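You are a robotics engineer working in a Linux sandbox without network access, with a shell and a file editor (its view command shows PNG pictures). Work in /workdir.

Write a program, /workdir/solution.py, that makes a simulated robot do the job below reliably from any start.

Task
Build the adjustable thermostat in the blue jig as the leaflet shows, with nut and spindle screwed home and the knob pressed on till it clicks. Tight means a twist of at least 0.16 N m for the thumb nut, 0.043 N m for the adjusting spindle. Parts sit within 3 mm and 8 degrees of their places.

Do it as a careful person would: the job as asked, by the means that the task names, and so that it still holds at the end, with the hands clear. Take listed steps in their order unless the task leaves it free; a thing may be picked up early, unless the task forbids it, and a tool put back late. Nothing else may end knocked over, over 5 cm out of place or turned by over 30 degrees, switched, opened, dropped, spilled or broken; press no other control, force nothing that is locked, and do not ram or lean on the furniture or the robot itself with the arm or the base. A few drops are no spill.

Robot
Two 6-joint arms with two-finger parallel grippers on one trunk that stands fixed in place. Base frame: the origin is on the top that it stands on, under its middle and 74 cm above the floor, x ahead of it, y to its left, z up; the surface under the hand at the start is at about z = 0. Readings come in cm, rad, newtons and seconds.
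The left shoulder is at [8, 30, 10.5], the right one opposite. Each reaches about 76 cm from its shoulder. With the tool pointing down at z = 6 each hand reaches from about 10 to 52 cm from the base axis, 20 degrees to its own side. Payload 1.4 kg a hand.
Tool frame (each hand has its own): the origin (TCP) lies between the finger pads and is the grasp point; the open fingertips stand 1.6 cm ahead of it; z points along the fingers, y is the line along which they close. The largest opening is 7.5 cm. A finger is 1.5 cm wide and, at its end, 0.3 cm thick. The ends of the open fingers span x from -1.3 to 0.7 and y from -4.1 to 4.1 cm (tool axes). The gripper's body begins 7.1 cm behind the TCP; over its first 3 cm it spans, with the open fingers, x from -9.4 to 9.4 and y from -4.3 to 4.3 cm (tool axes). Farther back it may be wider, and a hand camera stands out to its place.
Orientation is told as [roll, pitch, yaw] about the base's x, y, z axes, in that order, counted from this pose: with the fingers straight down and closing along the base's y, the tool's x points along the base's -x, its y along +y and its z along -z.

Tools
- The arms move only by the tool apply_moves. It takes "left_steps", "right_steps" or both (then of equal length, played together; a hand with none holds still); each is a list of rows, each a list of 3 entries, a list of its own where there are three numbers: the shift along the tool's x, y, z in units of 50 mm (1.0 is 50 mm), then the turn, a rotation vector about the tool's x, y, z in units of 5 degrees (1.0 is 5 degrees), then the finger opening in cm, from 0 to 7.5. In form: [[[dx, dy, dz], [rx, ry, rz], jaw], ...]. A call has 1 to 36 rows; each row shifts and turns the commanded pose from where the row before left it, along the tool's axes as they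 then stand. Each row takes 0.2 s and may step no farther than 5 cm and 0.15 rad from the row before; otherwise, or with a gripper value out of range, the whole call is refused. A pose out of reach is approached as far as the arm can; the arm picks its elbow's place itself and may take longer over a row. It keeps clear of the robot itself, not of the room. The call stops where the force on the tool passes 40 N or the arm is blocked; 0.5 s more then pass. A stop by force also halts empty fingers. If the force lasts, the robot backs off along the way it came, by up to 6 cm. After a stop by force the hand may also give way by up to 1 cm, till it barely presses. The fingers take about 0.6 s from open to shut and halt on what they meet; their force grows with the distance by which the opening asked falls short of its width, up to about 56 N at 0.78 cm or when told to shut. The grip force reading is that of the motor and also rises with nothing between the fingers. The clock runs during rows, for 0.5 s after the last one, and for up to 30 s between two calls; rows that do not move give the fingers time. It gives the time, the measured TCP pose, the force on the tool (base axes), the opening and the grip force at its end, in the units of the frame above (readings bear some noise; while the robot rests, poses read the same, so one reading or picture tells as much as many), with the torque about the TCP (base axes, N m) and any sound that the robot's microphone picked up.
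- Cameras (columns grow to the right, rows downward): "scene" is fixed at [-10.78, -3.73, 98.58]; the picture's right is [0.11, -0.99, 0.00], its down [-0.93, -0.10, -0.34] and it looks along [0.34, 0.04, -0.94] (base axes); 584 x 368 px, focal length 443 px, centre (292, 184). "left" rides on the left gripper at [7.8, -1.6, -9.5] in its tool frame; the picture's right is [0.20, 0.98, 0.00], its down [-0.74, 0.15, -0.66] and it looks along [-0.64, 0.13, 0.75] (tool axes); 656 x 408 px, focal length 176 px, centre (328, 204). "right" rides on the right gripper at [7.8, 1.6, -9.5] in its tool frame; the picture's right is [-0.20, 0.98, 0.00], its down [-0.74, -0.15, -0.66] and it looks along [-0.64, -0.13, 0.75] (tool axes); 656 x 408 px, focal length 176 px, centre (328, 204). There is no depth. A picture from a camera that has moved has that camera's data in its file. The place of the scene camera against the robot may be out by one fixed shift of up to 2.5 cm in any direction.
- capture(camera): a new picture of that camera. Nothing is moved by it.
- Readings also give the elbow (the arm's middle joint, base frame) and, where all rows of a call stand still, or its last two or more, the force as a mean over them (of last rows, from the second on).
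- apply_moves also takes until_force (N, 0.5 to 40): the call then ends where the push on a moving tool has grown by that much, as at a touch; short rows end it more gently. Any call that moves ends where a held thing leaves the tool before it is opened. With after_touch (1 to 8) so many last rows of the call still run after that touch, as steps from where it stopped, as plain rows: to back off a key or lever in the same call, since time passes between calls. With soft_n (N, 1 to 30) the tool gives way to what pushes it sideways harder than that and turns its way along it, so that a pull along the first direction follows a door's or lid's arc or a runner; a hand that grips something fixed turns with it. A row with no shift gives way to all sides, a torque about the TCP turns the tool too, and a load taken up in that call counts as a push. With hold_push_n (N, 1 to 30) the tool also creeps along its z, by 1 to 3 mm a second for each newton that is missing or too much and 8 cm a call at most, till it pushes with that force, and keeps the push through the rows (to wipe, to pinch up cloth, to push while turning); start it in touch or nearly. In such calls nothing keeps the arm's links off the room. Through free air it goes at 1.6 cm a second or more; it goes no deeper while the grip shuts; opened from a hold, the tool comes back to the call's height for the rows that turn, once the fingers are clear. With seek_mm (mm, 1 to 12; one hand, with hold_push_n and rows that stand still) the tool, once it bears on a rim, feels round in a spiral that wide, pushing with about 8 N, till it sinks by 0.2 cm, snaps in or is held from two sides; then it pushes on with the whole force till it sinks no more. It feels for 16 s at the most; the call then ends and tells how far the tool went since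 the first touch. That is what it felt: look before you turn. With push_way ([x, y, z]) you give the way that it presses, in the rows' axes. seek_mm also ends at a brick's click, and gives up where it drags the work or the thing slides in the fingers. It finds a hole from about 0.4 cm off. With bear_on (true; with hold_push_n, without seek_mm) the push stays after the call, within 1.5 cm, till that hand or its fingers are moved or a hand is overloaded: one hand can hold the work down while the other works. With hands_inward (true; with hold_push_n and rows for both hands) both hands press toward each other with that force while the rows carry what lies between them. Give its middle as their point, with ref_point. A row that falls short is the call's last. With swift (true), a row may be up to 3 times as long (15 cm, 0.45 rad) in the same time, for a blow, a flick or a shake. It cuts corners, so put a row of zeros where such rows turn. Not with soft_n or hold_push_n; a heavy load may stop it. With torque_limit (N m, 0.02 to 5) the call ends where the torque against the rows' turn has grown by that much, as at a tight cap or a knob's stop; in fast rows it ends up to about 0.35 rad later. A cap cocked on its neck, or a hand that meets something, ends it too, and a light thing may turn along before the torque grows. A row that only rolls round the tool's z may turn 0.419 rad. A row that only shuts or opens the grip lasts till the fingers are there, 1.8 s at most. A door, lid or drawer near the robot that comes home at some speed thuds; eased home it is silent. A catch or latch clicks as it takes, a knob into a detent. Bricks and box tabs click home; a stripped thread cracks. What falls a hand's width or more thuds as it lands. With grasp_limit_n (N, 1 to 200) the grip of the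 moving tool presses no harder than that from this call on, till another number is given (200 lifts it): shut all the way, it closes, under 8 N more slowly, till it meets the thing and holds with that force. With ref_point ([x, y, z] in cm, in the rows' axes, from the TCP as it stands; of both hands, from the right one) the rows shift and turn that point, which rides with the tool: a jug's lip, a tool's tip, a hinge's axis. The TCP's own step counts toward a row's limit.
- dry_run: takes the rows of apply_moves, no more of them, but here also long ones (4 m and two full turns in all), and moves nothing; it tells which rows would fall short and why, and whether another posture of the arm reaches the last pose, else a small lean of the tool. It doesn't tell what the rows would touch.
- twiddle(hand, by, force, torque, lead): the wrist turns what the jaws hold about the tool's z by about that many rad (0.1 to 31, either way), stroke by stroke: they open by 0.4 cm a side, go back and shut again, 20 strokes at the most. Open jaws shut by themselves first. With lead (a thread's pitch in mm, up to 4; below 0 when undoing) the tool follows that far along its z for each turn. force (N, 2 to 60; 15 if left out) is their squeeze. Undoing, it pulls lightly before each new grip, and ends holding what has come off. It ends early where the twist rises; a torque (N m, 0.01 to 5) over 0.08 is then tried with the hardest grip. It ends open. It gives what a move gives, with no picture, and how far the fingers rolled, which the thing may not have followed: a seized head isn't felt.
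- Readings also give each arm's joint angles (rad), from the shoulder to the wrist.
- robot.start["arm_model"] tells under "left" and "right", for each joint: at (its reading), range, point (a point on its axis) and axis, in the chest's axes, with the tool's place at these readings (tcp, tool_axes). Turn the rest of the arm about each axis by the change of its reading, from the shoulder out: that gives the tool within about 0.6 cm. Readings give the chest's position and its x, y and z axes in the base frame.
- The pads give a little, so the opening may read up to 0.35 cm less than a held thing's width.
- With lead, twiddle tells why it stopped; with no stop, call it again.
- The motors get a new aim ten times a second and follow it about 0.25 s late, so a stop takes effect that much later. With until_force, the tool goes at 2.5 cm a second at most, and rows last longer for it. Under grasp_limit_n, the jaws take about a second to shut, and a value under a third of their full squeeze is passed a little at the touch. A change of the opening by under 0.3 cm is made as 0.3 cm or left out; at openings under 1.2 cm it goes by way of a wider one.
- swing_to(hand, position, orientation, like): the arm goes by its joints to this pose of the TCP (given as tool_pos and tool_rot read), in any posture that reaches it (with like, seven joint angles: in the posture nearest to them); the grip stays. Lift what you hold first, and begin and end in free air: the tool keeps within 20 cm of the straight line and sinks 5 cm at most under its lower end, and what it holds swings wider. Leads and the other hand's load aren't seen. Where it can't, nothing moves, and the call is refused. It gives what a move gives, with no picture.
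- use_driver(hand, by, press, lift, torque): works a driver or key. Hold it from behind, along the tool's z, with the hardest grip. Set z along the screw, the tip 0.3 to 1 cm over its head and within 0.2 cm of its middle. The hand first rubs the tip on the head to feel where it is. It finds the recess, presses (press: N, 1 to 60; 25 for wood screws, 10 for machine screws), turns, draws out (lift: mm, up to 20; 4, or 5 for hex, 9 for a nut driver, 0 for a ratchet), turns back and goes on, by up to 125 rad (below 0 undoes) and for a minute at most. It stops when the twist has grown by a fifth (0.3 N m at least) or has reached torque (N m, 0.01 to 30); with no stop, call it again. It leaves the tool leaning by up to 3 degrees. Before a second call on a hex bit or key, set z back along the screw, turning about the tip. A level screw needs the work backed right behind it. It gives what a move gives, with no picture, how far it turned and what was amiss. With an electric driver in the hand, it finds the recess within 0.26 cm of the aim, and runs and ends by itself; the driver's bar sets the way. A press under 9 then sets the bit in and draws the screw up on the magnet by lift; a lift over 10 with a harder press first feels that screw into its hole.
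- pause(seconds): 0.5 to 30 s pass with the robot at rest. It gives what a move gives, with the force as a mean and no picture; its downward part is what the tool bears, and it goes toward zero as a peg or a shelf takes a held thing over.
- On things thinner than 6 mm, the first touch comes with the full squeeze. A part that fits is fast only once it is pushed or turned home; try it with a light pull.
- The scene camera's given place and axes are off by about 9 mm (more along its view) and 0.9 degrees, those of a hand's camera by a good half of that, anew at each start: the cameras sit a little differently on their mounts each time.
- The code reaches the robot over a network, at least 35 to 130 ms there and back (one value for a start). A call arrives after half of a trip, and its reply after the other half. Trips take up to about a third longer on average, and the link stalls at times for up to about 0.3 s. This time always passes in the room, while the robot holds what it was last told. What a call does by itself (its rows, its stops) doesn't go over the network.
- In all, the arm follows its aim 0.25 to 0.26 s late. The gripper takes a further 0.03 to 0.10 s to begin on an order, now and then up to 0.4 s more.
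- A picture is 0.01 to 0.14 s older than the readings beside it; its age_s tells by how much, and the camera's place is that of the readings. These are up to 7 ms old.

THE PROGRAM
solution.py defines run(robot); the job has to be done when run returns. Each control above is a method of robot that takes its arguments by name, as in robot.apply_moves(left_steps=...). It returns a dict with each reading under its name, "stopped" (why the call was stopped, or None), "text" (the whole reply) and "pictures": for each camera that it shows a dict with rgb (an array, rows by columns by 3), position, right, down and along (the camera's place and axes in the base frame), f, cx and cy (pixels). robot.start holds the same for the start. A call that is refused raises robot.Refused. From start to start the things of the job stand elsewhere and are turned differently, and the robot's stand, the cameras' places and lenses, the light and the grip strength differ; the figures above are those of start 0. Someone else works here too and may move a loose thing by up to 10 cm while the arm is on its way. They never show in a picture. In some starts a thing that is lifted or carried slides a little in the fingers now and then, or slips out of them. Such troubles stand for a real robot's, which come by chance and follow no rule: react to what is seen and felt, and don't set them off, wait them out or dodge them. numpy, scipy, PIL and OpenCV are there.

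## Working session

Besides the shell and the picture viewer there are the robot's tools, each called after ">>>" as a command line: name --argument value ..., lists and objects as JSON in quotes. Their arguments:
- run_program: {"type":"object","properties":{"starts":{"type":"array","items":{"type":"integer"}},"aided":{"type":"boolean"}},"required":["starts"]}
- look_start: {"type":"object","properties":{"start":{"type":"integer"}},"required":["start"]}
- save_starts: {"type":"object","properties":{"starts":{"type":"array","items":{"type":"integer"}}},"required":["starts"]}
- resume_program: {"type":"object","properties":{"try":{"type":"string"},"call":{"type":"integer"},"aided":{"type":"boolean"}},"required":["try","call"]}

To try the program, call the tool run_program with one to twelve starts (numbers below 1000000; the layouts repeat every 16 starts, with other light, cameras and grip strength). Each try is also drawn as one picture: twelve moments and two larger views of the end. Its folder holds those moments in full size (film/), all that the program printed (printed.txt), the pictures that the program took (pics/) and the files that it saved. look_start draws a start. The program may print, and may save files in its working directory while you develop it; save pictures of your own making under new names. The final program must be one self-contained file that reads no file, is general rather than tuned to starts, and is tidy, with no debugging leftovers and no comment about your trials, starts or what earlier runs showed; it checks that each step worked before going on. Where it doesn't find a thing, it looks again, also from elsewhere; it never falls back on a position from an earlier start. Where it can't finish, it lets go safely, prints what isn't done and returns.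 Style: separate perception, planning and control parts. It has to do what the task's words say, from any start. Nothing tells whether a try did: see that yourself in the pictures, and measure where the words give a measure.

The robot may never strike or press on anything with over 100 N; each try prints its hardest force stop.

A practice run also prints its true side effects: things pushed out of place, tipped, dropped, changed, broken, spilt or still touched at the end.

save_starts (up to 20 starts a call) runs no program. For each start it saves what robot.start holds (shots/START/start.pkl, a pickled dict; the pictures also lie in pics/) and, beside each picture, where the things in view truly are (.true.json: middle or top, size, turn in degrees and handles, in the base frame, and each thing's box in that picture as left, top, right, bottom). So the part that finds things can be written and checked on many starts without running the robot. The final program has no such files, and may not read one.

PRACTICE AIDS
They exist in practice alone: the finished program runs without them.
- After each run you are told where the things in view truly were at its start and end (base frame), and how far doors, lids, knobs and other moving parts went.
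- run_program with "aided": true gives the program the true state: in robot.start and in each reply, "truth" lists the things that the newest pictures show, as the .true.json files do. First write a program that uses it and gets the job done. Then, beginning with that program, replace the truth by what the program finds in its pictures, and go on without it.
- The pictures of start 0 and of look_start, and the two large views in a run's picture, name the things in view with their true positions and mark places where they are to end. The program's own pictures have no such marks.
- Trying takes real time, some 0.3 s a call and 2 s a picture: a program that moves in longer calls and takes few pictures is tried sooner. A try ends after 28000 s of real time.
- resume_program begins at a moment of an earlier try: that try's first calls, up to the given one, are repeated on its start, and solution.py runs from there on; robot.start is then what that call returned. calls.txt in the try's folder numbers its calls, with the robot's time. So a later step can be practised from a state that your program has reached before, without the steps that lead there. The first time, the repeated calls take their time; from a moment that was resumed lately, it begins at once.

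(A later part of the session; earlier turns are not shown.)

```bash
cd /workdir && cat src/c_fit.py
```

```text
from b_models import *
# =============================================================================
# Perception: what is known, and how well
# =============================================================================

def spread(shift, angle):
    """Covariance of a pose that is off by about so much along and about its axes."""
    return np.diag(np.r_[np.broadcast_to(shift, 3), np.broadcast_to(angle, 3)] ** 2)


class Frame:
    """A pose relative to a parent frame, and the solid that rides on it."""

    def __init__(self, local, parent=None, shape=None, name=""):
        self.local, self.parent, self.shape, self.name = np.array(local, float), parent, shape, name
        self.slots = None

    @property
    def world(self):
        return self.local if self.parent is None else self.parent.world @ self.local

    @property
    def place(self):
        return self.world[:3, 3]

    @property
    def middle(self):
        return carry(self.world, self.shape.middle)

    def chain(self):
        return [self] + (self.parent.chain() if self.parent else [])

    def put(self, world, parent=None):
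        self.parent, self.local = parent, world if parent is None else inverse(parent.world) @ world

    def nudge(self, twist):
        self.local = self.local @ pose(twist[:3], twist[3:])


class Numbers:
    """Unknown numbers that are estimated along with the frames."""

    def __init__(self, values):
        self.local, self.parent, self.slots = np.array(values, float), None, None

    def nudge(self, step):
        self.local = self.local + step


class Belief:
    """The joint Gaussian error of all frames and numbers (a Kalman filter)."""

    def __init__(self):
        self.members, self.covariance = [], np.zeros((0, 0))

    def reset(self, member, covariance, axes=None):
        """Forgets how the member was known; from now on it is as uncertain as given."""
        if member.slots is None:
            member.slots = len(self.covariance) + np.arange(len(covariance))
            self.covariance = np.pad(self.covariance, (0, len(covariance)))
            self.members.append(member)
        self.covariance[member.slots] = self.covariance[:, member.slots] = 0
        self.widen(member, covariance, axes)
        return member

    def widen(self, member, covariance, axes=None):
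        """Adds uncertainty, given in the member's own axes or in others."""
        if axes is not None:
            into = np.kron(np.eye(2), member.world[:3, :3].T @ axes)
            covariance = into @ covariance @ into.T
        self.covariance[np.ix_(member.slots, member.slots)] += covariance

    def mix(self, member, own_share, other, other_share):
        """The member's error becomes a linear blend of itself and another member's."""
        for matrix in (self.covariance, self.covariance.T):
            matrix[member.slots] = own_share * matrix[member.slots] + other_share @ matrix[other.slots]

    def of(self, member):
        return self.covariance[np.ix_(member.slots, member.slots)]

    def snapshot(self):
        return self.covariance.copy(), [(member.local, member.parent) for member in self.members]

    def restore(self, snapshot):
        self.covariance = np.pad(snapshot[0], (0, len(self.covariance) - len(snapshot[0])))
        for member, (local, parent) in zip(self.members, snapshot[1]):
            member.local, member.parent = local, parent


# =============================================================================
# Perception: pictures
# =============================================================================

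HUES = ((0.17, 0.29, 0.54), (0.20, 0.48, 0.32), (0.51, 0.39, 0.10), (0.60, 0.27, 0.13), (0.66, 0.18, 0.16),
        (0.34, 0.335, 0.325))
TINTS = ("blue", "green", "brass", "copper", "red", "light", "dark", "black", "pale")
TINT_OF = {**{name: number for number, name in enumerate(TINTS)}, "white": 5, "steel": 5, "zinc": 5}
LIGHT, DARK, BLACK, PALE = 5, 6, 7, 8


def tint_maps(rgb, even_out=False):
    """How much each pixel looks like each of the tints (0 to 255), with the table as the measure of grey.

    `even_out` discounts wide patches of glare and shade, for all tints but the pale one."""
    rgb = np.float32(rgb)
    few = rgb[::4, ::4].reshape(-1, 3)
    plain = few[(np.ptp(few, axis=1) < 0.3 * few.max(1)) & (few.max(1) > 40) & (few.max(1) < 175)]
    table = np.median(plain, axis=0) if len(plain) > 50 else np.full(3, 85.0)
    balanced = cv2.GaussianBlur(rgb, (0, 0), 0.6) * np.float32(table.mean() / table)
    total = balanced.sum(2, keepdims=True)
    hue = (balanced + 3) / (total + 9)
    hues = np.float32(HUES)
    likeness = (2 * hue @ hues.T - (hues ** 2).sum(1)) / 0.006
    likeness = np.exp(likeness - likeness.max(2, keepdims=True))
    likeness /= likeness.sum(2, keepdims=True)
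    brightness, grey = total / np.float32(table.sum()), likeness[..., 5:]
    pale = np.clip((brightness - 1.4) / 0.5, 0, 1)
    if even_out:
        levels = np.where((grey > 0.5) & (brightness > 0.45), np.minimum(brightness, 2.2), 1.0)[2::4, 2::4]
        levels = cv2.medianBlur(np.uint8(100 * levels), 19)
        brightness = brightness / cv2.resize(np.float32(levels) / 100, rgb.shape[1::-1])[..., None]
    light, black = np.clip((brightness - 1.25) / 0.5, 0, 1), np.clip((0.7 - brightness) / 0.25, 0, 1)
    maps = np.concatenate([likeness[..., :5], grey * light, grey * (1 - light - black), grey * black, pale], -1)
    return np.uint8(np.rint(255 * maps))


def camera_pose(picture):
    """Where the robot takes the picture's camera to be."""
    axes = np.transpose([picture["right"], picture["down"], picture["along"]])
    return pose(picture["position"], Rotation.from_matrix(axes).as_matrix())


class View:
    """A picture and the frame of its camera (x right, y down, z along the view)."""

    def __init__(self, picture, camera):
        self.camera, self.focal = camera, picture["f"]
        self.centre = np.array([picture["cx"], picture["cy"]]) - 0.5
        self.rgb = picture["rgb"]
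        self.size = np.array(self.rgb.shape[1::-1])

    def tints(self):
        return tint_maps(self.rgb)

    def project(self, points):
        local = carry(inverse(self.camera.world), points)
        return self.centre + self.focal * local[..., :2] / np.maximum(local[..., 2:], 1e-3), local[..., 2]

    def rays(self, pixels):
        flat = (np.asarray(pixels, float) - self.centre) / self.focal
        return unit(np.concatenate([flat, np.ones_like(flat[..., :1])], -1)) @ self.camera.world[:3, :3].T

    def onto_level(self, pixels, z):
        rays, eye = self.rays(pixels), self.camera.place
        return eye + rays * ((z - eye[2]) / np.minimum(rays[..., 2], -1e-3))[..., None]

    def holds(self, pixels, border=3):
        return ((pixels > border) & (pixels < self.size - 1 - border)).all(-1)

    def colours(self, pixels):
        """Interpolated colours along rows of pixels."""
        if not pixels.size:
            return np.zeros(pixels.shape[:2] + (3,), np.float32)
        return cv2.remap(np.float32(self.rgb), np.float32(pixels), None, cv2.INTER_LINEAR, borderMode=cv2.BORDER_REPLICATE)


def first_hits(bodies, eye, rays):
    """Distance to the first body along each unit ray, the body's number and the piece's."""
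    nearest, body_hit, piece_hit = np.full(len(rays), np.inf), np.full(len(rays), -1), np.full(len(rays), -1)
    for number, body in enumerate(bodies):
        towards = body.middle - eye
        beyond = towards @ towards - (body.shape.radius + 0.1) ** 2
        near = np.flatnonzero(rays @ towards > (np.sqrt(beyond) if beyond > 0 else -np.inf))
        if len(near):
            back = inverse(body.world)
            distance, piece = body.shape.cast(carry(back, eye), rays[near] @ back[:3, :3].T)
            closer = distance < nearest[near]
            hit = near[closer]
            nearest[hit], body_hit[hit], piece_hit[hit] = distance[closer], number, piece[closer]
    return nearest, body_hit, piece_hit


def paints_along(bodies, eye, rays):
    _, body, piece = first_hits(bodies, eye, rays)
    paints = [bodies[b].shape.pieces[p].paint if b >= 0 else "table" for b, p in zip(body, piece)]
    return np.array(paints, dtype="U8")


# =============================================================================
# Perception: fitting solid models to pictures
# =============================================================================

EDGE_TRUST = 0.15     # neighbouring edge samples share their errors, so each counts for less
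FINE_REACH = 1.3      # pixels within which the last step of a fit looks for an edge
TINT_REACH = 3.5      # farther off than this, edges are told apart by their tints


class Contour:
    """The visible edge samples of some bodies in one view."""

    def __init__(self, view, bodies, others=(), spacing=1.5):
        self.view, self.bodies = view, bodies
        eye = view.camera.place
        parts = [body.shape.contour(carry(inverse(body.world), eye)) for body in bodies]
        self.rows, self.outline = (np.concatenate([part[k] for part in parts]) for k in (0, 1))
        self.body = np.repeat(np.arange(len(bodies)), [len(part[0]) for part in parts])
        self.update()
        share = np.minimum(self.stretch * np.array([body.shape.step for body in bodies])[self.body] / spacing, 1)
        self._keep(view.holds(self.pixels) & (self.depth > 1.5) & (np.diff(np.floor(np.cumsum(share)), prepend=0) > 0))
        everything = list(bodies) + [body for body in others if body not in bodies]
        beside = view.rays(self.pixels + 0.3 * self.normals * self.outline[:, None])
        self._keep(first_hits(everything, eye, beside)[0] > np.linalg.norm(self.points - eye, axis=1) - 0.1)
        self._rate(everything)

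    def _keep(self, chosen):
        self.rows, self.body, self.outline = self.rows[chosen], self.body[chosen], self.outline[chosen]
        self.update()

    def update(self):
        """Projects the samples with the present poses."""
        poses = np.array([body.world for body in self.bodies])[self.body]
        turned = np.einsum("nij,nkj->nki", poses[:, :3, :3], self.rows.reshape(-1, 3, 3))
        self.points = turned[:, 0] + poses[:, :3, 3]
        self.pixels, self.depth = self.view.project(self.points)
        along = (self.view.project(self.points + 0.01 * turned[:, 1])[0] - self.pixels) * 100
        self.stretch = np.linalg.norm(along, axis=1)
        self.normals = unit(along[:, ::-1] * [1, -1])
        outward = self.view.project(self.points + 0.01 * turned[:, 2])[0] - self.pixels
        self.normals *= np.where((outward * self.normals).sum(1) < 0, -1, 1)[:, None]

    def _rate(self, everything):
        """Notes for each sample how near the next edge lies and which paints it parts."""
        view, eye = self.view, self.view.camera.place
        self.crowd = np.full(len(self.pixels), 9.0)
        if len(self.pixels):
            pairs = cKDTree(self.pixels).query_pairs(3.0, output_type="ndarray")
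            for i, j in (pairs.T, pairs.T[::-1]):
                offset = self.pixels[j] - self.pixels[i]
                across = np.abs((offset * self.normals[i]).sum(1))
                near = (across > 0.5) & ((offset ** 2).sum(1) - across ** 2 < 1.2)
                np.minimum.at(self.crowd, i[near], across[near])
        inner, outer = (paints_along(everything, eye, view.rays(self.pixels + side * self.normals))
                        for side in (-0.7, 0.7))
        self.clear = inner != outer
        self.inner, self.outer = (np.array([TINT_OF.get(paint, DARK) for paint in side], int) for side in (inner, outer))
        own_hand = np.array([body.shape in FINGERS for body in self.bodies])[self.body]
        self.on_finger = own_hand & self.clear
        self.usable = np.where(own_hand, self.clear, inner != "hand")

    def pixel_rates(self, frames):
        """Pixels that each sample moves along its normal for each unit of each frame's twist."""
        view = self.view
        flat = (self.pixels - view.centre) / view.focal
        pull = np.c_[self.normals, -(self.normals * flat).sum(1)] * (view.focal / self.depth)[:, None]
        pull = pull @ view.camera.world[:3, :3].T
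        rates, chains = np.zeros((len(pull), 6 * len(frames))), [body.chain() for body in self.bodies]
        for k, frame in enumerate(frames):
            sign = (np.array([frame in chain for chain in chains], float) - (frame in view.camera.chain()))[self.body]
            moved, t = np.flatnonzero(sign), frame.world
            both = np.c_[pull[moved] @ t[:3, :3], np.cross(self.points[moved] - t[:3, 3], pull[moved]) @ t[:3, :3]]
            rates[moved, 6 * k:6 * k + 6] = sign[moved, None] * both
        return rates

    def _line(self, chosen, steps):
        return self.pixels[chosen, None] + steps[None, :, None] * self.normals[chosen, None]

    def _sharp_edges(self, chosen, reach):
        """Offset along the normal to the likeliest change of colour, and its contrast."""
        steps = np.arange(-np.ceil(reach.max() * 2) - 3, np.ceil(reach.max() * 2) + 4) / 2
        line, sideways = self._line(chosen, steps), self.normals[chosen, None, ::-1] * [1, -1]
        profile = sum(self.view.colours(line + k * sideways) for k in (-0.7, 0, 0.7)) / 3
        slope = np.linalg.norm(profile[:, 4:] + profile[:, 3:-1] - profile[:, 1:-3] - profile[:, :-4], axis=2) / 2
        steps = steps[2:-2]
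        peaks = (slope[:, 1:-1] >= slope[:, :-2]) & (slope[:, 1:-1] > slope[:, 2:])
        merit = peaks * np.sqrt(slope[:, 1:-1]) * np.exp(-0.5 * (steps[1:-1] / (0.7 * reach[:, None])) ** 2)
        best, each = merit.argmax(1) + 1, np.arange(len(slope))
        before, top, after = slope[each, best - 1], slope[each, best], slope[each, best + 1]
        between = np.clip(0.5 * (before - after) / np.minimum(before - 2 * top + after, -1e-6), -1, 1)
        return steps[best] + 0.5 * between, top * (merit.max(1) > 0)

    def _tint_edges(self, chosen, reach):
        """Offset along the normal to the likeliest change from the inner tint to the outer one."""
        steps = np.arange(-int(reach.max()) - 3, int(reach.max()) + 4)
        x, y = np.clip(np.rint(self._line(chosen, steps)).astype(int), 0, self.view.size - 1).transpose(2, 0, 1)
        tints, finger = self.view.tints, self.on_finger[chosen, None]

        def share_of(tint):
            tint = tint[chosen, None]
            shaded = (tint == DARK) & (self.inner[chosen, None] != BLACK)
            return tints[y, x, tint] / 255 + shaded * tints[y, x, BLACK] / 255
        inner = share_of(self.inner)
        outer = np.where(finger, 1 - inner, share_of(self.outer))
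        falls, rises = (p[:, :-5] + p[:, 1:-4] - p[:, 4:-1] - p[:, 5:] for p in (inner, -outer))
        change, steps = np.minimum(falls, rises + 0.5) / 2, steps[:-5] + 2.5
        best = (change * np.exp(-0.5 * (steps / (0.8 * reach[:, None])) ** 2)).argmax(1)
        top = np.maximum(change[np.arange(len(best)), best], 0)
        share = (np.abs(steps - steps[best, None]) < 3.5) * np.maximum(change - 0.5 * top[:, None], 0) + 1e-9
        return (share * steps).sum(1) / share.sum(1), 40 * top * (top > 0.3)

    def measure(self, reach):
        """Looks for each sample's edge within so many pixels."""
        self.reach = reach = np.broadcast_to(reach, len(self.pixels))
        self.offsets, self.contrast = np.zeros((2, len(self.pixels)))
        far = (reach > TINT_REACH) & ((self.inner != self.outer) | self.on_finger)
        for chosen, finder in ((reach <= TINT_REACH, self._sharp_edges), (far, self._tint_edges)):
            chosen = np.flatnonzero(chosen & self.usable)
            if len(chosen):
                self.offsets[chosen], self.contrast[chosen] = finder(chosen, reach[chosen])

    def weights(self, misses):
        variance = np.where(self.clear, 0.25, 0.6) ** 2 + 18 / np.maximum(self.contrast, 0.1) ** 2
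        variance += np.where(self.crowd < 2.6, np.where(self.clear, 0.35, 1.5), 0) ** 2 + (0.2 * (self.reach - 1.2)) ** 2
        return EDGE_TRUST * (self.contrast > 0) / variance / (1 + (misses / (0.45 * self.reach)) ** 2) ** 2

    def tally(self, body):
        """How many of the body's clear samples lie on an edge, and how many there are."""
        if body not in self.bodies:
            return np.zeros(2)
        own = (self.body == self.bodies.index(body)) & self.clear & self.usable
        return np.array([(own & (np.abs(self.offsets) < 0.8) & (self.contrast > 9)).sum(), own.sum()])


class Fit:
    """Moves the uncertain frames till the models' edges lie on those in the pictures.

    `sightings` are pairs (view, bodies); `others` only hide things.  With `only`, all
    other frames count as exact and the belief is left as it was."""

    def __init__(self, belief, sightings, others=(), only=None, widest=40.0):
        chains = [frame for view, bodies in sightings for body in (view.camera, *bodies) for frame in body.chain()]
        self.frames = frames = only or [frame for frame in dict.fromkeys(chains) if frame.slots is not None]
        slots = np.concatenate([frame.slots for frame in frames])
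        prior, starts = belief.covariance[np.ix_(slots, slots)], [frame.local for frame in frames]
        moved, cap, drift, fine_rounds = np.zeros(len(slots)), None, np.inf, 0
        while fine_rounds < 2:
            if drift > 1.0:
                self.contours, drift = [Contour(view, bodies, others) for view, bodies in sightings], 0.0
            rates = [contour.pixel_rates(frames) for contour in self.contours]
            reaches = [FINE_REACH + 2.5 * np.sqrt(np.maximum(((r @ prior) * r).sum(1), 0)) for r in rates]
            cap = min(widest, max(r.max(initial=0) for r in reaches)) if cap is None else 0.68 * cap
            cap = max(cap, FINE_REACH)
            fine_rounds += cap == FINE_REACH
            for contour, reach in zip(self.contours, reaches):
                contour.measure(np.minimum(reach, cap))
            step = np.zeros(len(slots))
            for _ in range(3):
                normal, right = np.zeros_like(prior), np.zeros(len(slots))
                for contour, r in zip(self.contours, rates):
                    weighted = r.T * contour.weights(contour.offsets - r @ step)
                    normal, right = normal + weighted @ r, right + weighted @ contour.offsets
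                gain = np.linalg.inv(np.eye(len(slots)) + normal @ prior)
                pull = gain @ (right + normal @ moved)
                step = prior @ pull - moved
            moved += step
            for k, (frame, start) in enumerate(zip(frames, starts)):
                frame.local = start
                frame.nudge(moved[6 * k:6 * k + 6])
            for contour in self.contours:
                contour.update()
            drift += max(np.abs(r @ step).max(initial=0) for r in rates)
        for contour in self.contours:
            contour.measure(1.5)
        self.moved = dict(zip(frames, moved.reshape(-1, 6)))
        if not only:
            links = belief.covariance[:, slots]
            for member in belief.members:
                if member not in frames:
                    member.nudge(links[member.slots] @ pull)
            shrunk = belief.covariance - links @ gain @ normal @ links.T
            belief.covariance = (shrunk + shrunk.T) / 2

    def seen(self, *bodies):
        """How many clear edge samples of the bodies the pictures should show."""
        return sum(contour.tally(body)[1] for contour in self.contours for body in bodies)

    def match(self, *bodies):
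        """The share of those that they do show."""
        return sum(contour.tally(body)[0] for contour in self.contours for body in bodies) / max(self.seen(*bodies), 1)
```

```bash
cd /workdir && cat src/d_find.py
```

```text
from c_fit import *
# =============================================================================
# Perception: finding things on the table
# =============================================================================

CELL = 0.5
CELLS = np.stack(np.meshgrid(np.arange(-6, 70, CELL), np.arange(-76, 76, CELL), indexing="ij"), -1)
SQUARE_ON = -np.pi / 2       # the yaw of something that faces the robot
STRANGER_HEIGHT = 10.5       # how tall things are taken to be that do not belong to the kit


def at_level(places, level):
    return np.concatenate([places, np.broadcast_to(level, places.shape[:-1])[..., None]], -1)


def box_sum(layer, size):
    """For each cell, the sum over a box of this size around it."""
    cells = tuple(int(s / CELL) // 2 * 2 + 1 for s in size)
    return cv2.boxFilter(layer.astype(np.float32), -1, cells, normalize=False, borderType=cv2.BORDER_CONSTANT)


def grown(mask, by):
    """The cells that lie no farther than so much from the mask."""
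    return cv2.distanceTransform((~mask).astype(np.uint8), cv2.DIST_L2, 5) * CELL <= by


def footprint(things):
    """The cells that the things stand on."""
    points, mask = at_level(CELLS, 0.1).reshape(-1, 3), np.zeros(CELLS.shape[:2], bool)
    for thing in things:
        mask |= thing.shape.distance(carry(inverse(thing.world), points), 0.1).reshape(mask.shape) < 0.1
    return mask


class Still(View):
    """A view that stays valid after its camera has moved on."""
    COARSE = 4

    def __init__(self, view, robot_solids, things=()):
        self.__dict__.update(view.__dict__, tints=tint_maps(view.rgb, True), camera=Frame(view.camera.world))
        self.solids = [Frame(solid.world, None, solid.shape) for solid in robot_solids]
        pixels = np.stack(np.meshgrid(*(np.arange(0, size, self.COARSE) + 1.5 for size in self.size)), -1)
        rays, kernel = self.rays(pixels.reshape(-1, 2)), np.ones((3, 3), np.uint8)
        robot, scenery = (np.minimum(first_hits(solids, self.camera.place, rays)[0], 1e3).reshape(pixels.shape[:2])
                          for solids in (self.solids, things))
        self.ranges = np.where(cv2.erode(robot, kernel) < 1e3, -1.0, cv2.dilate(scenery, kernel))

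    def blot_out(self, part):
        """Takes a part that has been told out of the tints, so that it is not mistaken for another."""
        pixels, depth = self.project(carry(part.world, part.shape.edges[::3, :3]))
        if depth.min() > 1:
            mask = cv2.fillConvexPoly(np.zeros(self.size[::-1], np.uint8), cv2.convexHull(np.int32(np.rint(pixels))), 1)
            self.tints[cv2.dilate(mask, np.ones((3, 3), np.uint8)) > 0] = 255 * (np.arange(len(TINTS)) == DARK)

    def sample(self, points):
        """The row and column of each point, and the pixels per cm that it is seen with (0: hidden)."""
        pixels, depth = self.project(points)
        framed = self.holds(pixels) & (depth > 1)
        x, y = np.moveaxis(np.rint(pixels * framed[..., None]).astype(int), -1, 0)
        towards = self.camera.place - points
        distance, height = np.linalg.norm(towards, axis=-1), np.maximum(towards[..., 2], 0)
        seen = framed & (distance < self.ranges[y // self.COARSE, x // self.COARSE] + 0.5) & (height > 0.4 * distance)
        return (y, x), seen * np.minimum(self.focal * np.sqrt(height / np.maximum(depth, 1) ** 3), 1.3 * self.focal / distance)


def tints_at(stills, points, tints=slice(None)):
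    """The tints that the stills show at these points, the sharpest counting most, and where they show any."""
    total, weights = 0, 0
    for still in stills:
        pixel, sharpness = still.sample(points)
        weight = sharpness ** 3
        shown = still.tints[(*pixel, tints)]
        total, weights = total + (shown.T * weight.T).T, weights + weight
    return (total.T / np.maximum(255 * weights.T, 1e-6)).T, weights > 0


def covered(stills, level):
    """How sure it is that something other than the table lies in each cell: every still that sees it says so."""
    bare, seen = np.zeros(CELLS.shape[:2]), np.zeros(CELLS.shape[:2], bool)
    for still in stills:
        pixel, sharpness = still.sample(at_level(CELLS, level))
        dark, black, pale = np.moveaxis(still.tints[pixel][..., DARK:] / 255, -1, 0)
        bare = np.maximum(bare, (sharpness > 2) * (dark + black) * (1 - pale))
        seen |= sharpness > 2
    return seen * (1 - bare), seen


def find_fixtures(stills):
    """Rough poses of the jig, the board and the rack: patches of their colour with bare table around."""
    tints, seen = tints_at(stills, at_level(CELLS, 1.2))
    found = {}
    for name, paint in (("jig", "blue"), ("board", "green"), ("rack", "green")):
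        size = np.ptp(SHAPES[name].box, axis=0)[:2]
        colour, table = tints[..., TINT_OF[paint]], tints[..., DARK] + tints[..., BLACK]
        inside = box_sum(colour, size) / (box_sum(seen, size) + 0.15 * size.prod() / CELL ** 2)
        around = box_sum(table, size + 5) - box_sum(table, size)
        score = inside * around / (box_sum(seen, size + 5) - box_sum(seen, size) + 20 / CELL ** 2)
        best = np.unravel_index(score.argmax(), score.shape)
        if score[best] > 0.2:
            found[name] = pose((*CELLS[best], 0), SQUARE_ON)
            tints[(np.abs(CELLS - CELLS[best]) < size[::-1] / 2 + 2).all(-1), TINT_OF[paint]] = 0
    return found


def find_leaflets(stills):
    """The standing leaflets: long straight borders, facing the robot, between the table and a pale sheet."""
    filled, seen = covered(stills, 0.0)
    pale = filled * np.minimum(tints_at(stills, at_level(CELLS, 0.0), PALE)[0] * 1.5, 1)
    bare, width, leaflets = seen * (1 - filled), SHAPES["leaflet"].box[1, 0] * 2, []
    along, across = np.arange(-90, 90, CELL), np.arange(20, 80, CELL)

    def turned(layer, yaw):
        """The layer in the axes of a leaflet with this yaw: rows lead away from the robot."""
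        places = carry(pose(rotation=yaw), at_level(np.stack(np.meshgrid(along, across), -1), 0.0))
        return cv2.remap(layer.astype(np.float32), np.float32((places[..., :2] - CELLS[0, 0])[..., ::-1] / CELL), None,
                         cv2.INTER_LINEAR)
    while len(leaflets) < 3:
        best = (0.3,)
        for yaw in SQUARE_ON + np.radians(np.arange(-70, 71, 1.5)):
            sheet, table, known = (turned(layer, yaw) for layer in (pale, bare, seen))
            sheet, known = (np.roll(box_sum(layer, (0, 2.5)), -3, 0) / 5 for layer in (sheet, known))
            border = sheet * np.roll(box_sum(table, (0, 1.5)), 2, 0) / 3
            score = box_sum(1.3 * border - 0.3 * known, (width - 1, 0)) * CELL / width
            row, column = np.unravel_index(score.argmax(), score.shape)
            best = max(best, (score[row, column], yaw, along[column], across[row]))
        if len(best) == 1:
            break
        leaflets.append(Frame(pose(rotation=best[1]) @ pose((*best[2:], 0)), None, SHAPES["leaflet"], "leaflet"))
        pale *= ~grown(footprint(leaflets), 3.0)
    return leaflets


def find_strangers(stills, things):
    """Columns over whatever stands on the table and is none of the known things."""
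    filled = (covered(stills, 0.4)[0] > 0.5) & ~grown(footprint(things), 1.3)
    count, labels = cv2.connectedComponents(cv2.morphologyEx(np.uint8(filled), cv2.MORPH_OPEN, np.ones((2, 2))))
    columns = []
    for label in range(1, count):
        cells = np.float32(CELLS[labels == label])
        if len(cells) * CELL ** 2 > 1.4 and cells[:, 0].min() < 55:
            middle, size, angle = cv2.minAreaRect(cells)
            x, y = np.array(size) / 2 + 0.3
            columns.append(Frame(pose((*middle, 0), np.radians(angle)), None,
                                 Shape([block(-x, x, -y, y, 0, STRANGER_HEIGHT)], 1.0), "stranger"))
    return columns


# =============================================================================
# Perception: telling the parts
# =============================================================================

Guess = collections.namedtuple("Guess", "score name where sharpness")
LEVELS = {"jig": (2.19,), "board": (BOARD_TOP, PEG_SEAT), "rack": (RACK_FLOOR, RAIL_TOP)}


@functools.cache
def stencil(name, attitude):
    """For a part at rest over the origin: its pose, points in it, their tints, and points around it."""
    shape, step = SHAPES[name], 0.05
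    rest = pose(rotation=ATTITUDES[attitude])
    corners = carry(rest, np.vstack([shape.edges[:, :3], np.zeros(3)]))
    low, high = corners.min(0), corners.max(0)
    places = np.stack(np.meshgrid(*(np.arange(low[k] - 1, high[k] + 1, step) for k in (0, 1))), -1)
    eye = np.array([0, 0, 500.0])
    rays = unit(at_level(places, 0.0).reshape(-1, 3) - eye)
    distance, _, piece = first_hits([Frame(rest, None, shape)], eye, rays)
    solid = np.isfinite(distance).reshape(places.shape[:2])
    depth, gap = (cv2.distanceTransform(np.uint8(mask), cv2.DIST_L2, 5).ravel() * step for mask in (solid, ~solid))
    random = np.random.default_rng(0)
    inner = np.r_[depth.argmax(), random.choice(np.flatnonzero(depth > 0.1), 23)]
    outer = random.choice(np.flatnonzero((gap > 0.35) & (gap < 0.6)), 20)
    tops = eye + rays[inner] * distance[inner, None]
    within = at_level(tops[:, :2], low[2] + (tops[:, 2] - low[2]) * np.r_[0.5, random.uniform(0.1, 0.9, 23)])
    within = np.where(shape.contains(carry(inverse(rest), within))[:, None], within, tops)
    origin = np.r_[tops[0, :2], low[2]]
    tints = np.array([TINT_OF[shape.pieces[k].paint] for k in piece[inner]])
    return pose(-origin) @ rest, within - origin, tints, at_level(places.reshape(-1, 2)[outer], low[2]) - origin


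def resting_places(area, fixtures, fine):
    """Points of the area on the table and on the fixtures' ledges."""
    shifts = CELL * np.array([(0, 0), (0.5, 0), (0, 0.5), (0.5, 0.5)][:4 if fine else 1])
    layers = [(area & ~footprint(fixtures), 0.0)]
    for fixture in fixtures:
        for level in LEVELS[fixture.name]:
            ledge = footprint([fixture])
            if level == PEG_SEAT:
                pegs = carry(fixture.world, at_level(np.array(BOARD_PEGS), 0.0))[:, :2]
                ledge &= np.linalg.norm(CELLS[:, :, None] - pegs, axis=-1).min(-1) < 1.4
            layers.append((area & ledge, level))
    return np.vstack([at_level(CELLS[mask] + shift, level) for mask, level in layers for shift in shifts])


def likely_poses(stills, name, attitude, places, count=5):
    """The poses at which the part's tints show in it and not around it, best first, with that contrast."""
    rest, inner, tints, outer = stencil(name, attitude)
    shown = tints_at(stills, places + inner[0], tints[0])[0]
    places = places[np.argsort(-shown)[:min((shown > 0.2).sum(), 1500)]]
    period = np.pi / 12 if name in ROUND and attitude != "lying" else np.pi / 2 if (name, attitude) == ("tube", "upright") else 2 * np.pi
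    yaws = np.arange(0, period - 0.01, np.pi / 12)
    poses = np.array([pose(rotation=yaw) for yaw in yaws])
    offsets = np.vstack([inner, outer]) @ np.swapaxes(poses[:, :3, :3], 1, 2)
    wanted, place, yaw = np.r_[tints, np.full(len(outer), tints[0])], *np.indices((len(places), len(yaws))).reshape(2, -1)
    for stride, keep in ((4, 1200), (1, 200)):
        shown, seen = tints_at(stills, places[place, None] + offsets[yaw, ::stride], wanted[::stride])
        split = len(inner) // stride
        contrast = np.where(seen, shown, 0.3)[:, :split].mean(1) - np.where(seen, shown, 0.15)[:, split:].mean(1)
        best = np.argsort(-contrast)[:keep]
        place, yaw, contrast = place[best], yaw[best], contrast[best]
    found = []
    while len(place) and len(found) < count and contrast[0] > 0.15:
        found.append((contrast[0], pose(places[place[0]], yaws[yaw[0]]) @ rest))
        apart = np.abs(places[place] - places[place[0]]) > [0.8, 0.8, 0.1]
        distinct = apart.any(1) | (np.abs(wrap(yaws[yaw] - yaws[yaw[0]], period)) > 0.6)
        place, yaw, contrast = place[distinct], yaw[distinct], contrast[distinct]
    return found


def appraise(stills, name, where, doubt, others):
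    """Fits a part near this pose to the stills that show it best; its score is the share of its edges seen."""
    belief, shape = Belief(), SHAPES[name]
    part = belief.reset(Frame(where, None, shape, name), 0 * doubt)
    belief.widen(part, doubt, np.eye(3))
    sights = carry(where, shape.edges[::len(shape.edges) // 16, :3])
    sharpness = np.array([np.percentile(still.sample(sights)[1], 25) for still in stills])
    views = [copy.copy(stills[k]) for k in np.argsort(-sharpness)[:3] if sharpness[k] > 0.6 * sharpness.max()]
    if not views:
        return Guess(0.0, name, where, 0.0)
    for view in views:
        view.camera = belief.reset(Frame(view.camera.world), spread(0.05, 0.003))
    fit = Fit(belief, [(view, [part]) for view in views], others)
    return Guess(fit.match(part) * fit.seen(part) / (fit.seen(part) + 4), name, part.world, sharpness.max())


def guess_part(stills, name, attitudes, places, others):
    """The likeliest poses of a part, best first."""
    guesses = []
    for attitude in attitudes:
        for contrast, where in likely_poses(stills, name, attitude, places):
            on_rails = abs(where[2, 3] - RAIL_TOP) < 0.01
            guess = appraise(stills, name, where, spread((0.25, 0.25, 0.02 + 0.1 * on_rails), (0.005 + 0.06 * on_rails,) * 2 + (0.12,)), others)
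            rest, inner, tints, outer = stencil(name, attitude)
            standing = guess.where @ inverse(rest)
            contrast = tints_at(stills, carry(standing, inner), tints)[0].mean() - tints_at(stills, carry(standing, outer), tints[0])[0].mean()
            guesses.append(guess._replace(score=(guess.score, contrast)))
    return sorted(guesses, key=lambda guess: -sum(guess.score))
```

```bash
cd /workdir && cat src/e_kinematics.py src/f_arm.py src/g_scene.py
```

```text
from c_fit import *
# =============================================================================
# Control: an arm's kinematics
# =============================================================================

def turns_about(axis, angles):
    """Rotation matrices about one axis, for an array of angles."""
    cross = np.cross(np.eye(3), axis)
    angles = np.asarray(angles)[..., None, None]
    return np.eye(3) + np.sin(angles) * cross + (1 - np.cos(angles)) * (cross @ cross)


class Kinematics:
    """Base yaw, three parallel pitch joints, wrist bend and wrist roll; all methods take arrays."""
    JOINTS = [0, 1, 3, 4, 5, 6]

    def __init__(self, model, chest):
        self.at, self.range, points, axes = (np.array(model[key], float)[self.JOINTS]
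                                             for key in ("at", "range", "point", "axis"))
        self.points, self.axes = points + chest, unit(axes)
        self.tool = pose(np.add(model["tcp"], chest), Rotation.from_matrix(np.transpose(model["tool_axes"])).as_matrix())
        straight = self.at + np.arcsin(self.axes[5] @ self.axes[1]) * np.eye(6)[4]
        self.points, self.axes = self.joints(straight)
        self.tool, self.at = self.tool_pose(straight), straight
        self.wrist = self.points[5] + self.axes[5] * ((self.points[4] - self.points[5]) @ self.axes[5])

    def links(self, q):
        """How each link is displaced from the reference posture."""
        q = np.asarray(q, float)
        result, total = [], np.eye(4)
        for j in range(6):
            step = np.zeros(q.shape[:-1] + (4, 4))
            step[..., :3, :3] = turns_about(self.axes[j], q[..., j] - self.at[j])
            step[..., :3, 3], step[..., 3, 3] = self.points[j] - step[..., :3, :3] @ self.points[j], 1
            total = total @ step
            result.append(total)
        return np.stack(result, -3)

    def tool_pose(self, q):
        return self.links(q)[..., 5, :, :] @ self.tool

    def joints(self, q):
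        """A point on each joint's axis, and the axes."""
        links = self.links(q)
        turned = [np.einsum("...jab,jb->...ja", links[..., :3, :3], v) for v in (self.points, self.axes)]
        return turned[0] + links[..., :3, 3], turned[1]

    def jacobian(self, q, point):
        """Shift of a point on the tool, and its turn, for each joint's turn (base axes)."""
        points, axes = self.joints(q)
        return np.c_[np.cross(axes, point - points), axes].T

    def solve(self, poses):
        """Joint angles for tool poses, and how far they stay from their limits (negative: beyond)."""
        displaced = poses @ inverse(self.tool)
        wrist = displaced[..., :3, :3] @ self.wrist + displaced[..., :3, 3] - self.points[0]
        outward = np.cross(self.axes[1], UP)
        yaw = np.arctan2(wrist @ np.cross(self.axes[0], outward), wrist @ outward)
        back = turns_about(self.axes[0], -yaw)
        basis = self.axes[[4, 1, 5]]
        m = basis @ back @ displaced[..., :3, :3] @ basis.T
        pitch = np.arctan2(m[..., 0, 2], m[..., 2, 2])
        bend, roll = np.arcsin(np.clip(-m[..., 1, 2], -1, 1)), np.arctan2(m[..., 1, 0], m[..., 1, 1])
        flat = UP + 1j * outward
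        shoulder, elbow, knuckle = self.points[1:4] @ flat
        aim = ((back @ wrist[..., None])[..., 0] + self.points[0]) @ flat - shoulder
        aim = aim + np.exp(1j * pitch) * (knuckle - self.wrist @ flat)
        upper, lower = elbow - shoulder, knuckle - elbow
        cosine = (np.abs(aim) ** 2 - abs(upper) ** 2 - abs(lower) ** 2) / (2 * abs(upper * lower))
        fold = np.arccos(np.clip(cosine, -1, 1)) - np.angle(lower / upper)
        lift = np.angle(aim / (upper + np.exp(1j * fold) * lower))
        q = self.at + np.stack([yaw, lift, fold, pitch - lift - fold, bend, roll], -1)
        margin = np.minimum(q - self.range[:, 0], self.range[:, 1] - q).min(-1)
        return q, np.minimum(margin, 0.93 - np.abs(cosine))
from e_kinematics import *
# =============================================================================
# Control: moving the soft arms
# =============================================================================

# Friction holds each joint till its command lies some way off.  A command that goes past that
# dead zone for one row and comes back makes a fine step; a longer move is led by the drag.
DEAD_ZONE = np.array([11.0, 29.5, 21.4, 15.2, 18.0, 17.7]) * 1e-3
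PULSE_GAIN = np.array([0.76, 0.89, 0.79, 0.59, 0.61, 0.6])
DRAG = np.array([8.5, 19.0, 13.0, 11.5, 13.0, 12.5]) * 1e-3
SAG = np.array([0.0, 2.5, 2.3, 0.0, 0.0, 0.0]) * 1e-3
SCATTER = np.array([2.5, 3.2, 2.8, 1.8, 1.8, 1.5]) * 1e-3
PLAY = np.array([3.3, 0.5, 0.5, 1.5, 2.4, 0.5]) * 1e-3
STIFFNESS = np.array([80.0, 80.0, 80.0, 10.0, 10.0, 10.0])      # N m for each rad
JOINT_SETS = np.array(list(itertools.product((0, 1), repeat=6)))[1:]

# What parts the true arm from the readings: joint offsets, flex per N m, the base's shift and tilt.
USUAL_FAULTS = np.r_[np.zeros(9), 0.01, 0.01, 0.01, np.zeros(6)]
FAULT_SPREAD = np.r_[np.full(6, 0.028), 0, 0.002, 0.003, 0.006, 0.006, 0.006, np.full(3, 0.3), 0.018, 0.018, 0.005]
HAND_BALLS = np.array([(0, 0, 0, 2.6), (-1.2, 0, -2.5, 2.7), (-3, 0, -5, 3.4), (-4.4, 2, -8, 4.0), (-4.4, -2, -8, 4.0),
                       (-4.4, 0, -12.5, 4.3), (-4.4, 0, -16.6, 4.3), (8.4, 0, -10.4, 2.8), (3, 0, -13, 1.8)])
BALL_RADII = np.r_[HAND_BALLS[:, 3], 5.2, np.full(6, 4.0), np.full(5, 4.8), 7.0, 7.0]
OWN_BASE = slice(-7, None)
MAX_GAP = 7.5


class Setback(Exception):
    """A step did not work as planned."""


@functools.cache
def hand_points(gap):
    """Points on the edges of a hand with its fingers so far apart (tool frame)."""
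    fingers = [np.vstack([shape.edges[::4, :3], shape.pieces[0].corners]) + [0, side * gap / 2, 0]
               for shape, side in zip(FINGERS, (1, -1))]
    return np.vstack(fingers + [SHAPES[name].edges[:, :3] for name in ("palm", "stalk")])


def carry_all(poses, points):
    return points @ np.swapaxes(poses[..., :3, :3], -1, -2) + poses[..., None, :3, 3]


class Arm:
    """One arm: where its hand truly is, and how to bring it elsewhere."""

    def __init__(self, rig, side):
        start, self.belief = rig.robot.start, rig.belief
        self.rig, self.side = rig, side
        self.kinematics = Kinematics(start["arm_model"][side], start["chest position"])
        self.command = self._reading(start)
        self.q, self.jaw, self.load = self.kinematics.solve(self.command)[0], MAX_GAP, None
        self.dead_zone = np.array([DEAD_ZONE, DEAD_ZONE])
        self.faults = self.belief.reset(Numbers(USUAL_FAULTS), np.diag(FAULT_SPREAD ** 2))
        self.hand = self.belief.reset(Frame(self.hand_pose(self.q)), spread(0.1, 0.005))
        self.belief.mix(self.hand, 1.0, self.faults, self._fault_rates(self.q))
        mount = inverse(self.command) @ camera_pose(start["pictures"][side])
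        self.camera = self.belief.reset(Frame(mount, self.hand), spread(0.4, 0.007))
        self.fingers = [Frame(np.eye(4), self.hand, shape, "finger") for shape in FINGERS]
        self.body = [Frame(np.eye(4), self.hand, SHAPES[name]) for name in ("palm", "stalk")]
        self.links = [Frame(np.eye(4), None, SHAPES["link"]) for _ in range(2)]
        self.foot = Frame(pose(self.kinematics.points[0] * [1, 1, 0]), None, SHAPES["foot"])
        self.absorb(start)

    # ---- the true arm ----

    def _reading(self, reply):
        turned = Rotation.from_euler("xyz", reply[self.side + "_tool_rot"]).as_matrix()
        return pose(reply[self.side + "_tool_pos"], turned @ TOOL_DOWN)

    def _weight_torques(self, q):
        """What the weight of the links beyond each joint puts on it, in N m."""
        points, axes = self.kinematics.joints(q)
        hand = carry_all(self.kinematics.tool_pose(q), np.array([[-3.5, 0, -10.0]]))
        centres = np.concatenate([(points[..., 1:3, :] + points[..., 2:4, :]) / 2, points[..., 4:5, :], hand], -2)
        weights = np.array([0.12, 0.1, 0.05, 0.09]) * (np.arange(6)[:, None] < [2, 3, 4, 6])
        levers = weights @ centres - weights.sum(1)[:, None] * points
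        return (np.cross(UP, levers) * axes).sum(-1)

    def _bend(self, q):
        return self.faults.local[:6] + self.faults.local[6:12] * self._weight_torques(q)

    def _base(self):
        foot = self.kinematics.points[0]
        return pose(foot + self.faults.local[12:15], self.faults.local[15:]) @ pose(-foot)

    def _fault_rates(self, q):
        """The hand's twist for each unit of each fault."""
        tool = self.kinematics.tool_pose(q + self._bend(q))
        joints = self.kinematics.jacobian(q + self._bend(q), tool[:3, 3])
        base = np.eye(6)
        base[:3, 3:] = np.cross(np.eye(3), tool[:3, 3] - self.kinematics.points[0]).T
        return np.kron(np.eye(2), tool[:3, :3].T) @ np.c_[joints, joints * self._weight_torques(q), base]

    def hand_pose(self, q):
        """Where the hand truly is at these joint readings."""
        return self._base() @ self.kinematics.tool_pose(q + self._bend(q))

    def posture(self, hand_poses):
        """Joint readings that put the hand there, and their margin to the joints' limits."""
        true, margin = self.kinematics.solve(inverse(self._base()) @ hand_poses)
        q, limits = true - self._bend(true), self.kinematics.range
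        return q, np.minimum(margin, np.minimum(q - limits[:, 0], limits[:, 1] - q).min(-1))

    def balls(self, q):
        """Centres of balls of BALL_RADII that cover the whole arm."""
        points = self.kinematics.joints(q)[0]
        shares = np.linspace(0, 1, 6)[:, None]
        links = [points[..., j:j + 1, :] * (1 - shares) + points[..., j - 1:j, :] * shares for j in (3, 2)]
        return np.concatenate([carry_all(self.hand_pose(q), HAND_BALLS[:, :3]), points[..., 4:5, :], links[0],
                               links[1][..., 1:, :], points[..., :1, :] - np.outer([0, 4], UP)], -2)

    @property
    def solids(self):
        return [*self.fingers, *self.body, *self.links, self.foot]

    def solids_at(self, hand):
        """The hand's solids and its load, were the hand at this pose."""
        riders = [*self.fingers, *self.body] + [self.load] * bool(self.load)
        return [Frame(hand @ rider.local, None, rider.shape) for rider in riders]

    def absorb(self, reply):
        """Follows a reading; the hand's own error fades as the posture changes."""
        q = self.kinematics.solve(self._reading(reply))[0]
        step = np.abs(q - self.q)
        keep = np.exp(-np.linalg.norm(step) / 0.25)
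        residue, before = twist_between(self.hand_pose(self.q), self.hand.local), self._fault_rates(self.q)
        self.q, self.hand.local, rates = q, self.hand_pose(q), self._fault_rates(q)
        self.hand.nudge(keep * residue)
        self.belief.mix(self.hand, keep, self.faults, rates - keep * before)
        play = rates[:, :6] * np.minimum(0.7 * step, 1.3 * PLAY)
        self.belief.widen(self.hand, (1 - keep ** 2) * spread(0.1, 0.005) + play @ play.T + spread(0.004, 0.0004))
        self.gap = max(reply[self.side + "_finger_gap"], 0.0)
        for finger, side in zip(self.fingers, (1, -1)):
            finger.local = pose((0, side * self.gap / 2, 0))
        points = self.kinematics.joints(q)[0]
        for link, start, end in zip(self.links, points[1:3], points[2:4]):
            link.local = pose(start, unit(np.cross(UP, end - start)) * np.arccos(unit(end - start)[2]))

    def view(self):
        return View(self.rig.robot.capture(camera=self.side)["pictures"][self.side], self.camera)

    # ---- moves ----

    def _rows(self, postures):
        poses = [self.command, *self.kinematics.tool_pose(np.array(postures))]
        twists = [twist_between(a, b) for a, b in zip(poses, poses[1:])]
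        return [[(t[:3] / 5).tolist(), (np.degrees(t[3:]) / 5).tolist(), float(self.jaw)] for t in twists]

    def _send(self, postures, **options):
        """Commands these joint angles, one row each."""
        for first in range(0, len(postures), 36):
            batch = postures[first:first + 36]
            reply = self.rig.ask("apply_moves", **{self.side + "_steps": self._rows(batch)}, **options)
            self.command = self.kinematics.tool_pose(batch[-1])
            if reply["stopped"] or "short" in reply["text"]:
                self.relax()
                raise Setback(f"the {self.side} arm was stopped: {reply['stopped'] or 'out of reach'}")
        return reply

    def relax(self):
        """Sets the command to where the arm is, so that it presses on nothing."""
        here = self.kinematics.tool_pose(self.q - SAG)
        self.rig.ask("swing_to", hand=self.side, position=here[:3, 3].tolist(),
                     orientation=Rotation.from_matrix(here[:3, :3] @ TOOL_DOWN).as_euler("xyz").tolist())
        self.command, self.dead_zone = here, np.array([DEAD_ZONE, DEAD_ZONE])

    def objection(self, postures):
        """What the robot itself has against going through these postures, if anything."""
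        text = self.rig.robot.dry_run(**{self.side + "_steps": self._rows(postures)})["text"]
        return text if "short" in text else ""

    def glide(self, postures, pace=3.0):
        """Goes through the postures along straight lines in joint space, at most `pace` cm a row."""
        commands = []
        for start, end in zip([self.q, *postures], postures):
            line = self.kinematics.tool_pose(np.linspace(start, end, 9))
            length = np.linalg.norm(np.diff(line[:, :3, 3], axis=0), axis=1).max() * 8
            swing = np.linalg.norm(turn_of(np.swapaxes(line[:-1, :3, :3], 1, 2) @ line[1:, :3, :3]), axis=1).max() * 8
            count = int(1.25 * max(length / pace, swing / 0.1)) + 1
            shares = np.arange(1, count + 1) / count
            shares = shares - np.sin(2 * np.pi * shares) / (8 * np.pi)
            lead = DRAG * np.clip((end - start) / 0.002, -1, 1) - SAG
            commands += [start + share * (end - start) + lead for share in (*shares, 1.0)]
        self._send([*commands, commands[-1], postures[-1] - SAG])
        if len(commands) > 12:
            self.relax()

    def trace(self, postures, hold=0):
        """Goes through closely spaced postures, one row each, without a halt."""
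        leads = DRAG * np.clip(np.gradient(postures, axis=0) / 0.002, -1, 1) - SAG
        commands = postures + leads
        return self._send([*commands] + [commands[-1]] * hold, swift=True)

    def push(self, point, force, posture):
        """Bears down on a point with this force, which the joints yield about this posture."""
        torques = self.kinematics.jacobian(self.q, point)[2] * -force / 100
        now, goal = self.kinematics.solve(self.command)[0], posture + torques / STIFFNESS - SAG
        return self._send([*np.linspace(now, goal, 4)[1:], goal, goal])

    def _pulse(self, step):
        start, ways = self.q, ((step > 0).astype(int), np.arange(6))
        self._send([start + np.sign(step) * self.dead_zone[ways] + step / PULSE_GAIN - SAG, start + step - SAG])
        lacking = np.clip(np.sign(step) * (start + step - self.q), -0.004, 0.004) / PULSE_GAIN
        self.dead_zone[ways] = np.clip(self.dead_zone[ways] + 0.3 * lacking, 0.6 * DEAD_ZONE, 1.45 * DEAD_ZONE)

    def _best_step(self, frame, axes, miss, tolerance):
        """The joint step, by as few joints as will do, that is likeliest to end within the tolerance."""
        rates = np.kron(np.eye(2), axes.T) @ self.kinematics.jacobian(self.q, frame.place) / tolerance[:, None]
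        used, lacking = rates * JOINT_SETS[:, None, :], miss / tolerance
        normal = np.swapaxes(used, 1, 2) @ used + np.diag(1e-4 * (rates ** 2).sum(0) + 1e-6)
        steps = np.linalg.solve(normal, (lacking @ used)[..., None])[..., 0]
        left = np.abs(steps @ rates.T - lacking)
        scatter = np.sqrt(JOINT_SETS * (SCATTER ** 2 + (0.08 * steps) ** 2) @ rates.T ** 2 + 0.02)
        chance = np.log(ndtr((1 - left) / scatter) - ndtr((-1 - left) / scatter) + 1e-30).sum(1)
        return steps[(chance - 0.25 * (left ** 2).sum(1)).argmax()]

    def settle(self, frame, goal, tolerance, tries=8):
        """Brings a frame that rides on the hand to the goal, within a tolerance in the goal's axes."""
        for _ in range(tries):
            miss = miss_of(frame, goal)
            if (np.abs(miss) < tolerance).all():
                return True
            step = self._best_step(frame, goal[:3, :3], miss, tolerance)
            if np.abs(step).max() < 0.025:
                self._pulse(step)
            else:
                self.glide([self.q + step], pace=0.6)
        return bool((np.abs(miss_of(frame, goal)) < tolerance).all())

    def open(self, gap):
        self.jaw = min(gap, MAX_GAP)
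        self._send([self.q - SAG])

    def shut(self, force):
        self.jaw = 0.0
        self._send([self.q - SAG] * 3, grasp_limit_n=force)


def miss_of(frame, goal):
    """The shift and turn, in the goal's axes, that the frame lacks."""
    return -twist_between(goal, frame.world)


class Rig:
    """The robot with both its arms, which follow every reading."""

    def __init__(self, robot, belief):
        self.robot, self.belief = robot, belief
        self.arms = [Arm(self, side) for side in ("left", "right")]

    def ask(self, control, **arguments):
        reply = getattr(self.robot, control)(**arguments)
        for arm in self.arms:
            arm.absorb(reply)
        return reply

    def other(self, arm):
        return self.arms[1 - self.arms.index(arm)]
from f_arm import *
from d_find import *
# =============================================================================
# Perception: the scene
# =============================================================================

class Scene:
    """Everything that is known to be on the table, kept up to date from pictures."""

    def __init__(self, robot):
        self.belief = Belief()
        self.rig = Rig(robot, self.belief)
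        self.fixtures, self.parts, self.obstacles = {}, [], []
        self.trunk = Frame(np.eye(4), None, SHAPES["trunk"])

    @property
    def things(self):
        return [*self.fixtures.values(), *self.parts]

    @property
    def robot_solids(self):
        return [self.trunk] + [solid for arm in self.rig.arms for solid in arm.solids]

    def add_fixture(self, name, where):
        self.fixtures[name] = self.belief.reset(Frame(where, None, SHAPES[name], name),
                                                spread((2, 2, 1e-3), (1e-4, 1e-4, 0.05)))

    def add_part(self, name, where):
        part = Frame(where, None, SHAPES[name], name)
        self.parts.append(part)
        self.rest(part, where, 0.15, 0.06)
        return part

    def rest(self, part, where, shift, angle, parent=None):
        """Notes that the part lies level there, give or take so much sideways and about the vertical."""
        part.put(where, parent)
        spun = part.name in ROUND and tilt_of(where) < 0.5
        self.belief.reset(part, spread((shift, shift, 0.015), (0.004, 0.004, 1e-4 if spun else angle)), np.eye(3))

    def fit(self, views):
        """Brings the belief in line with these views of the present moment."""
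        sightings = []
        for view in views:
            back = inverse(view.camera.world)
            near = [thing for thing in self.things for middle in [carry(back, thing.middle)]
                    if middle[2] > -thing.shape.radius and np.linalg.norm(middle) < 20 + 4 * thing.shape.radius]
            sightings.append((view, near or list(self.fixtures.values())))
        return Fit(self.belief, sightings, self.things + self.robot_solids)

    def look(self, *arms):
        return self.fit([arm.view() for arm in arms])

    def fit_fingers(self, arm):
        """Finds how the camera sits on its hand from the fingers' outline."""
        return Fit(self.belief, [(arm.view(), arm.fingers)], arm.body).match(*arm.fingers)
```

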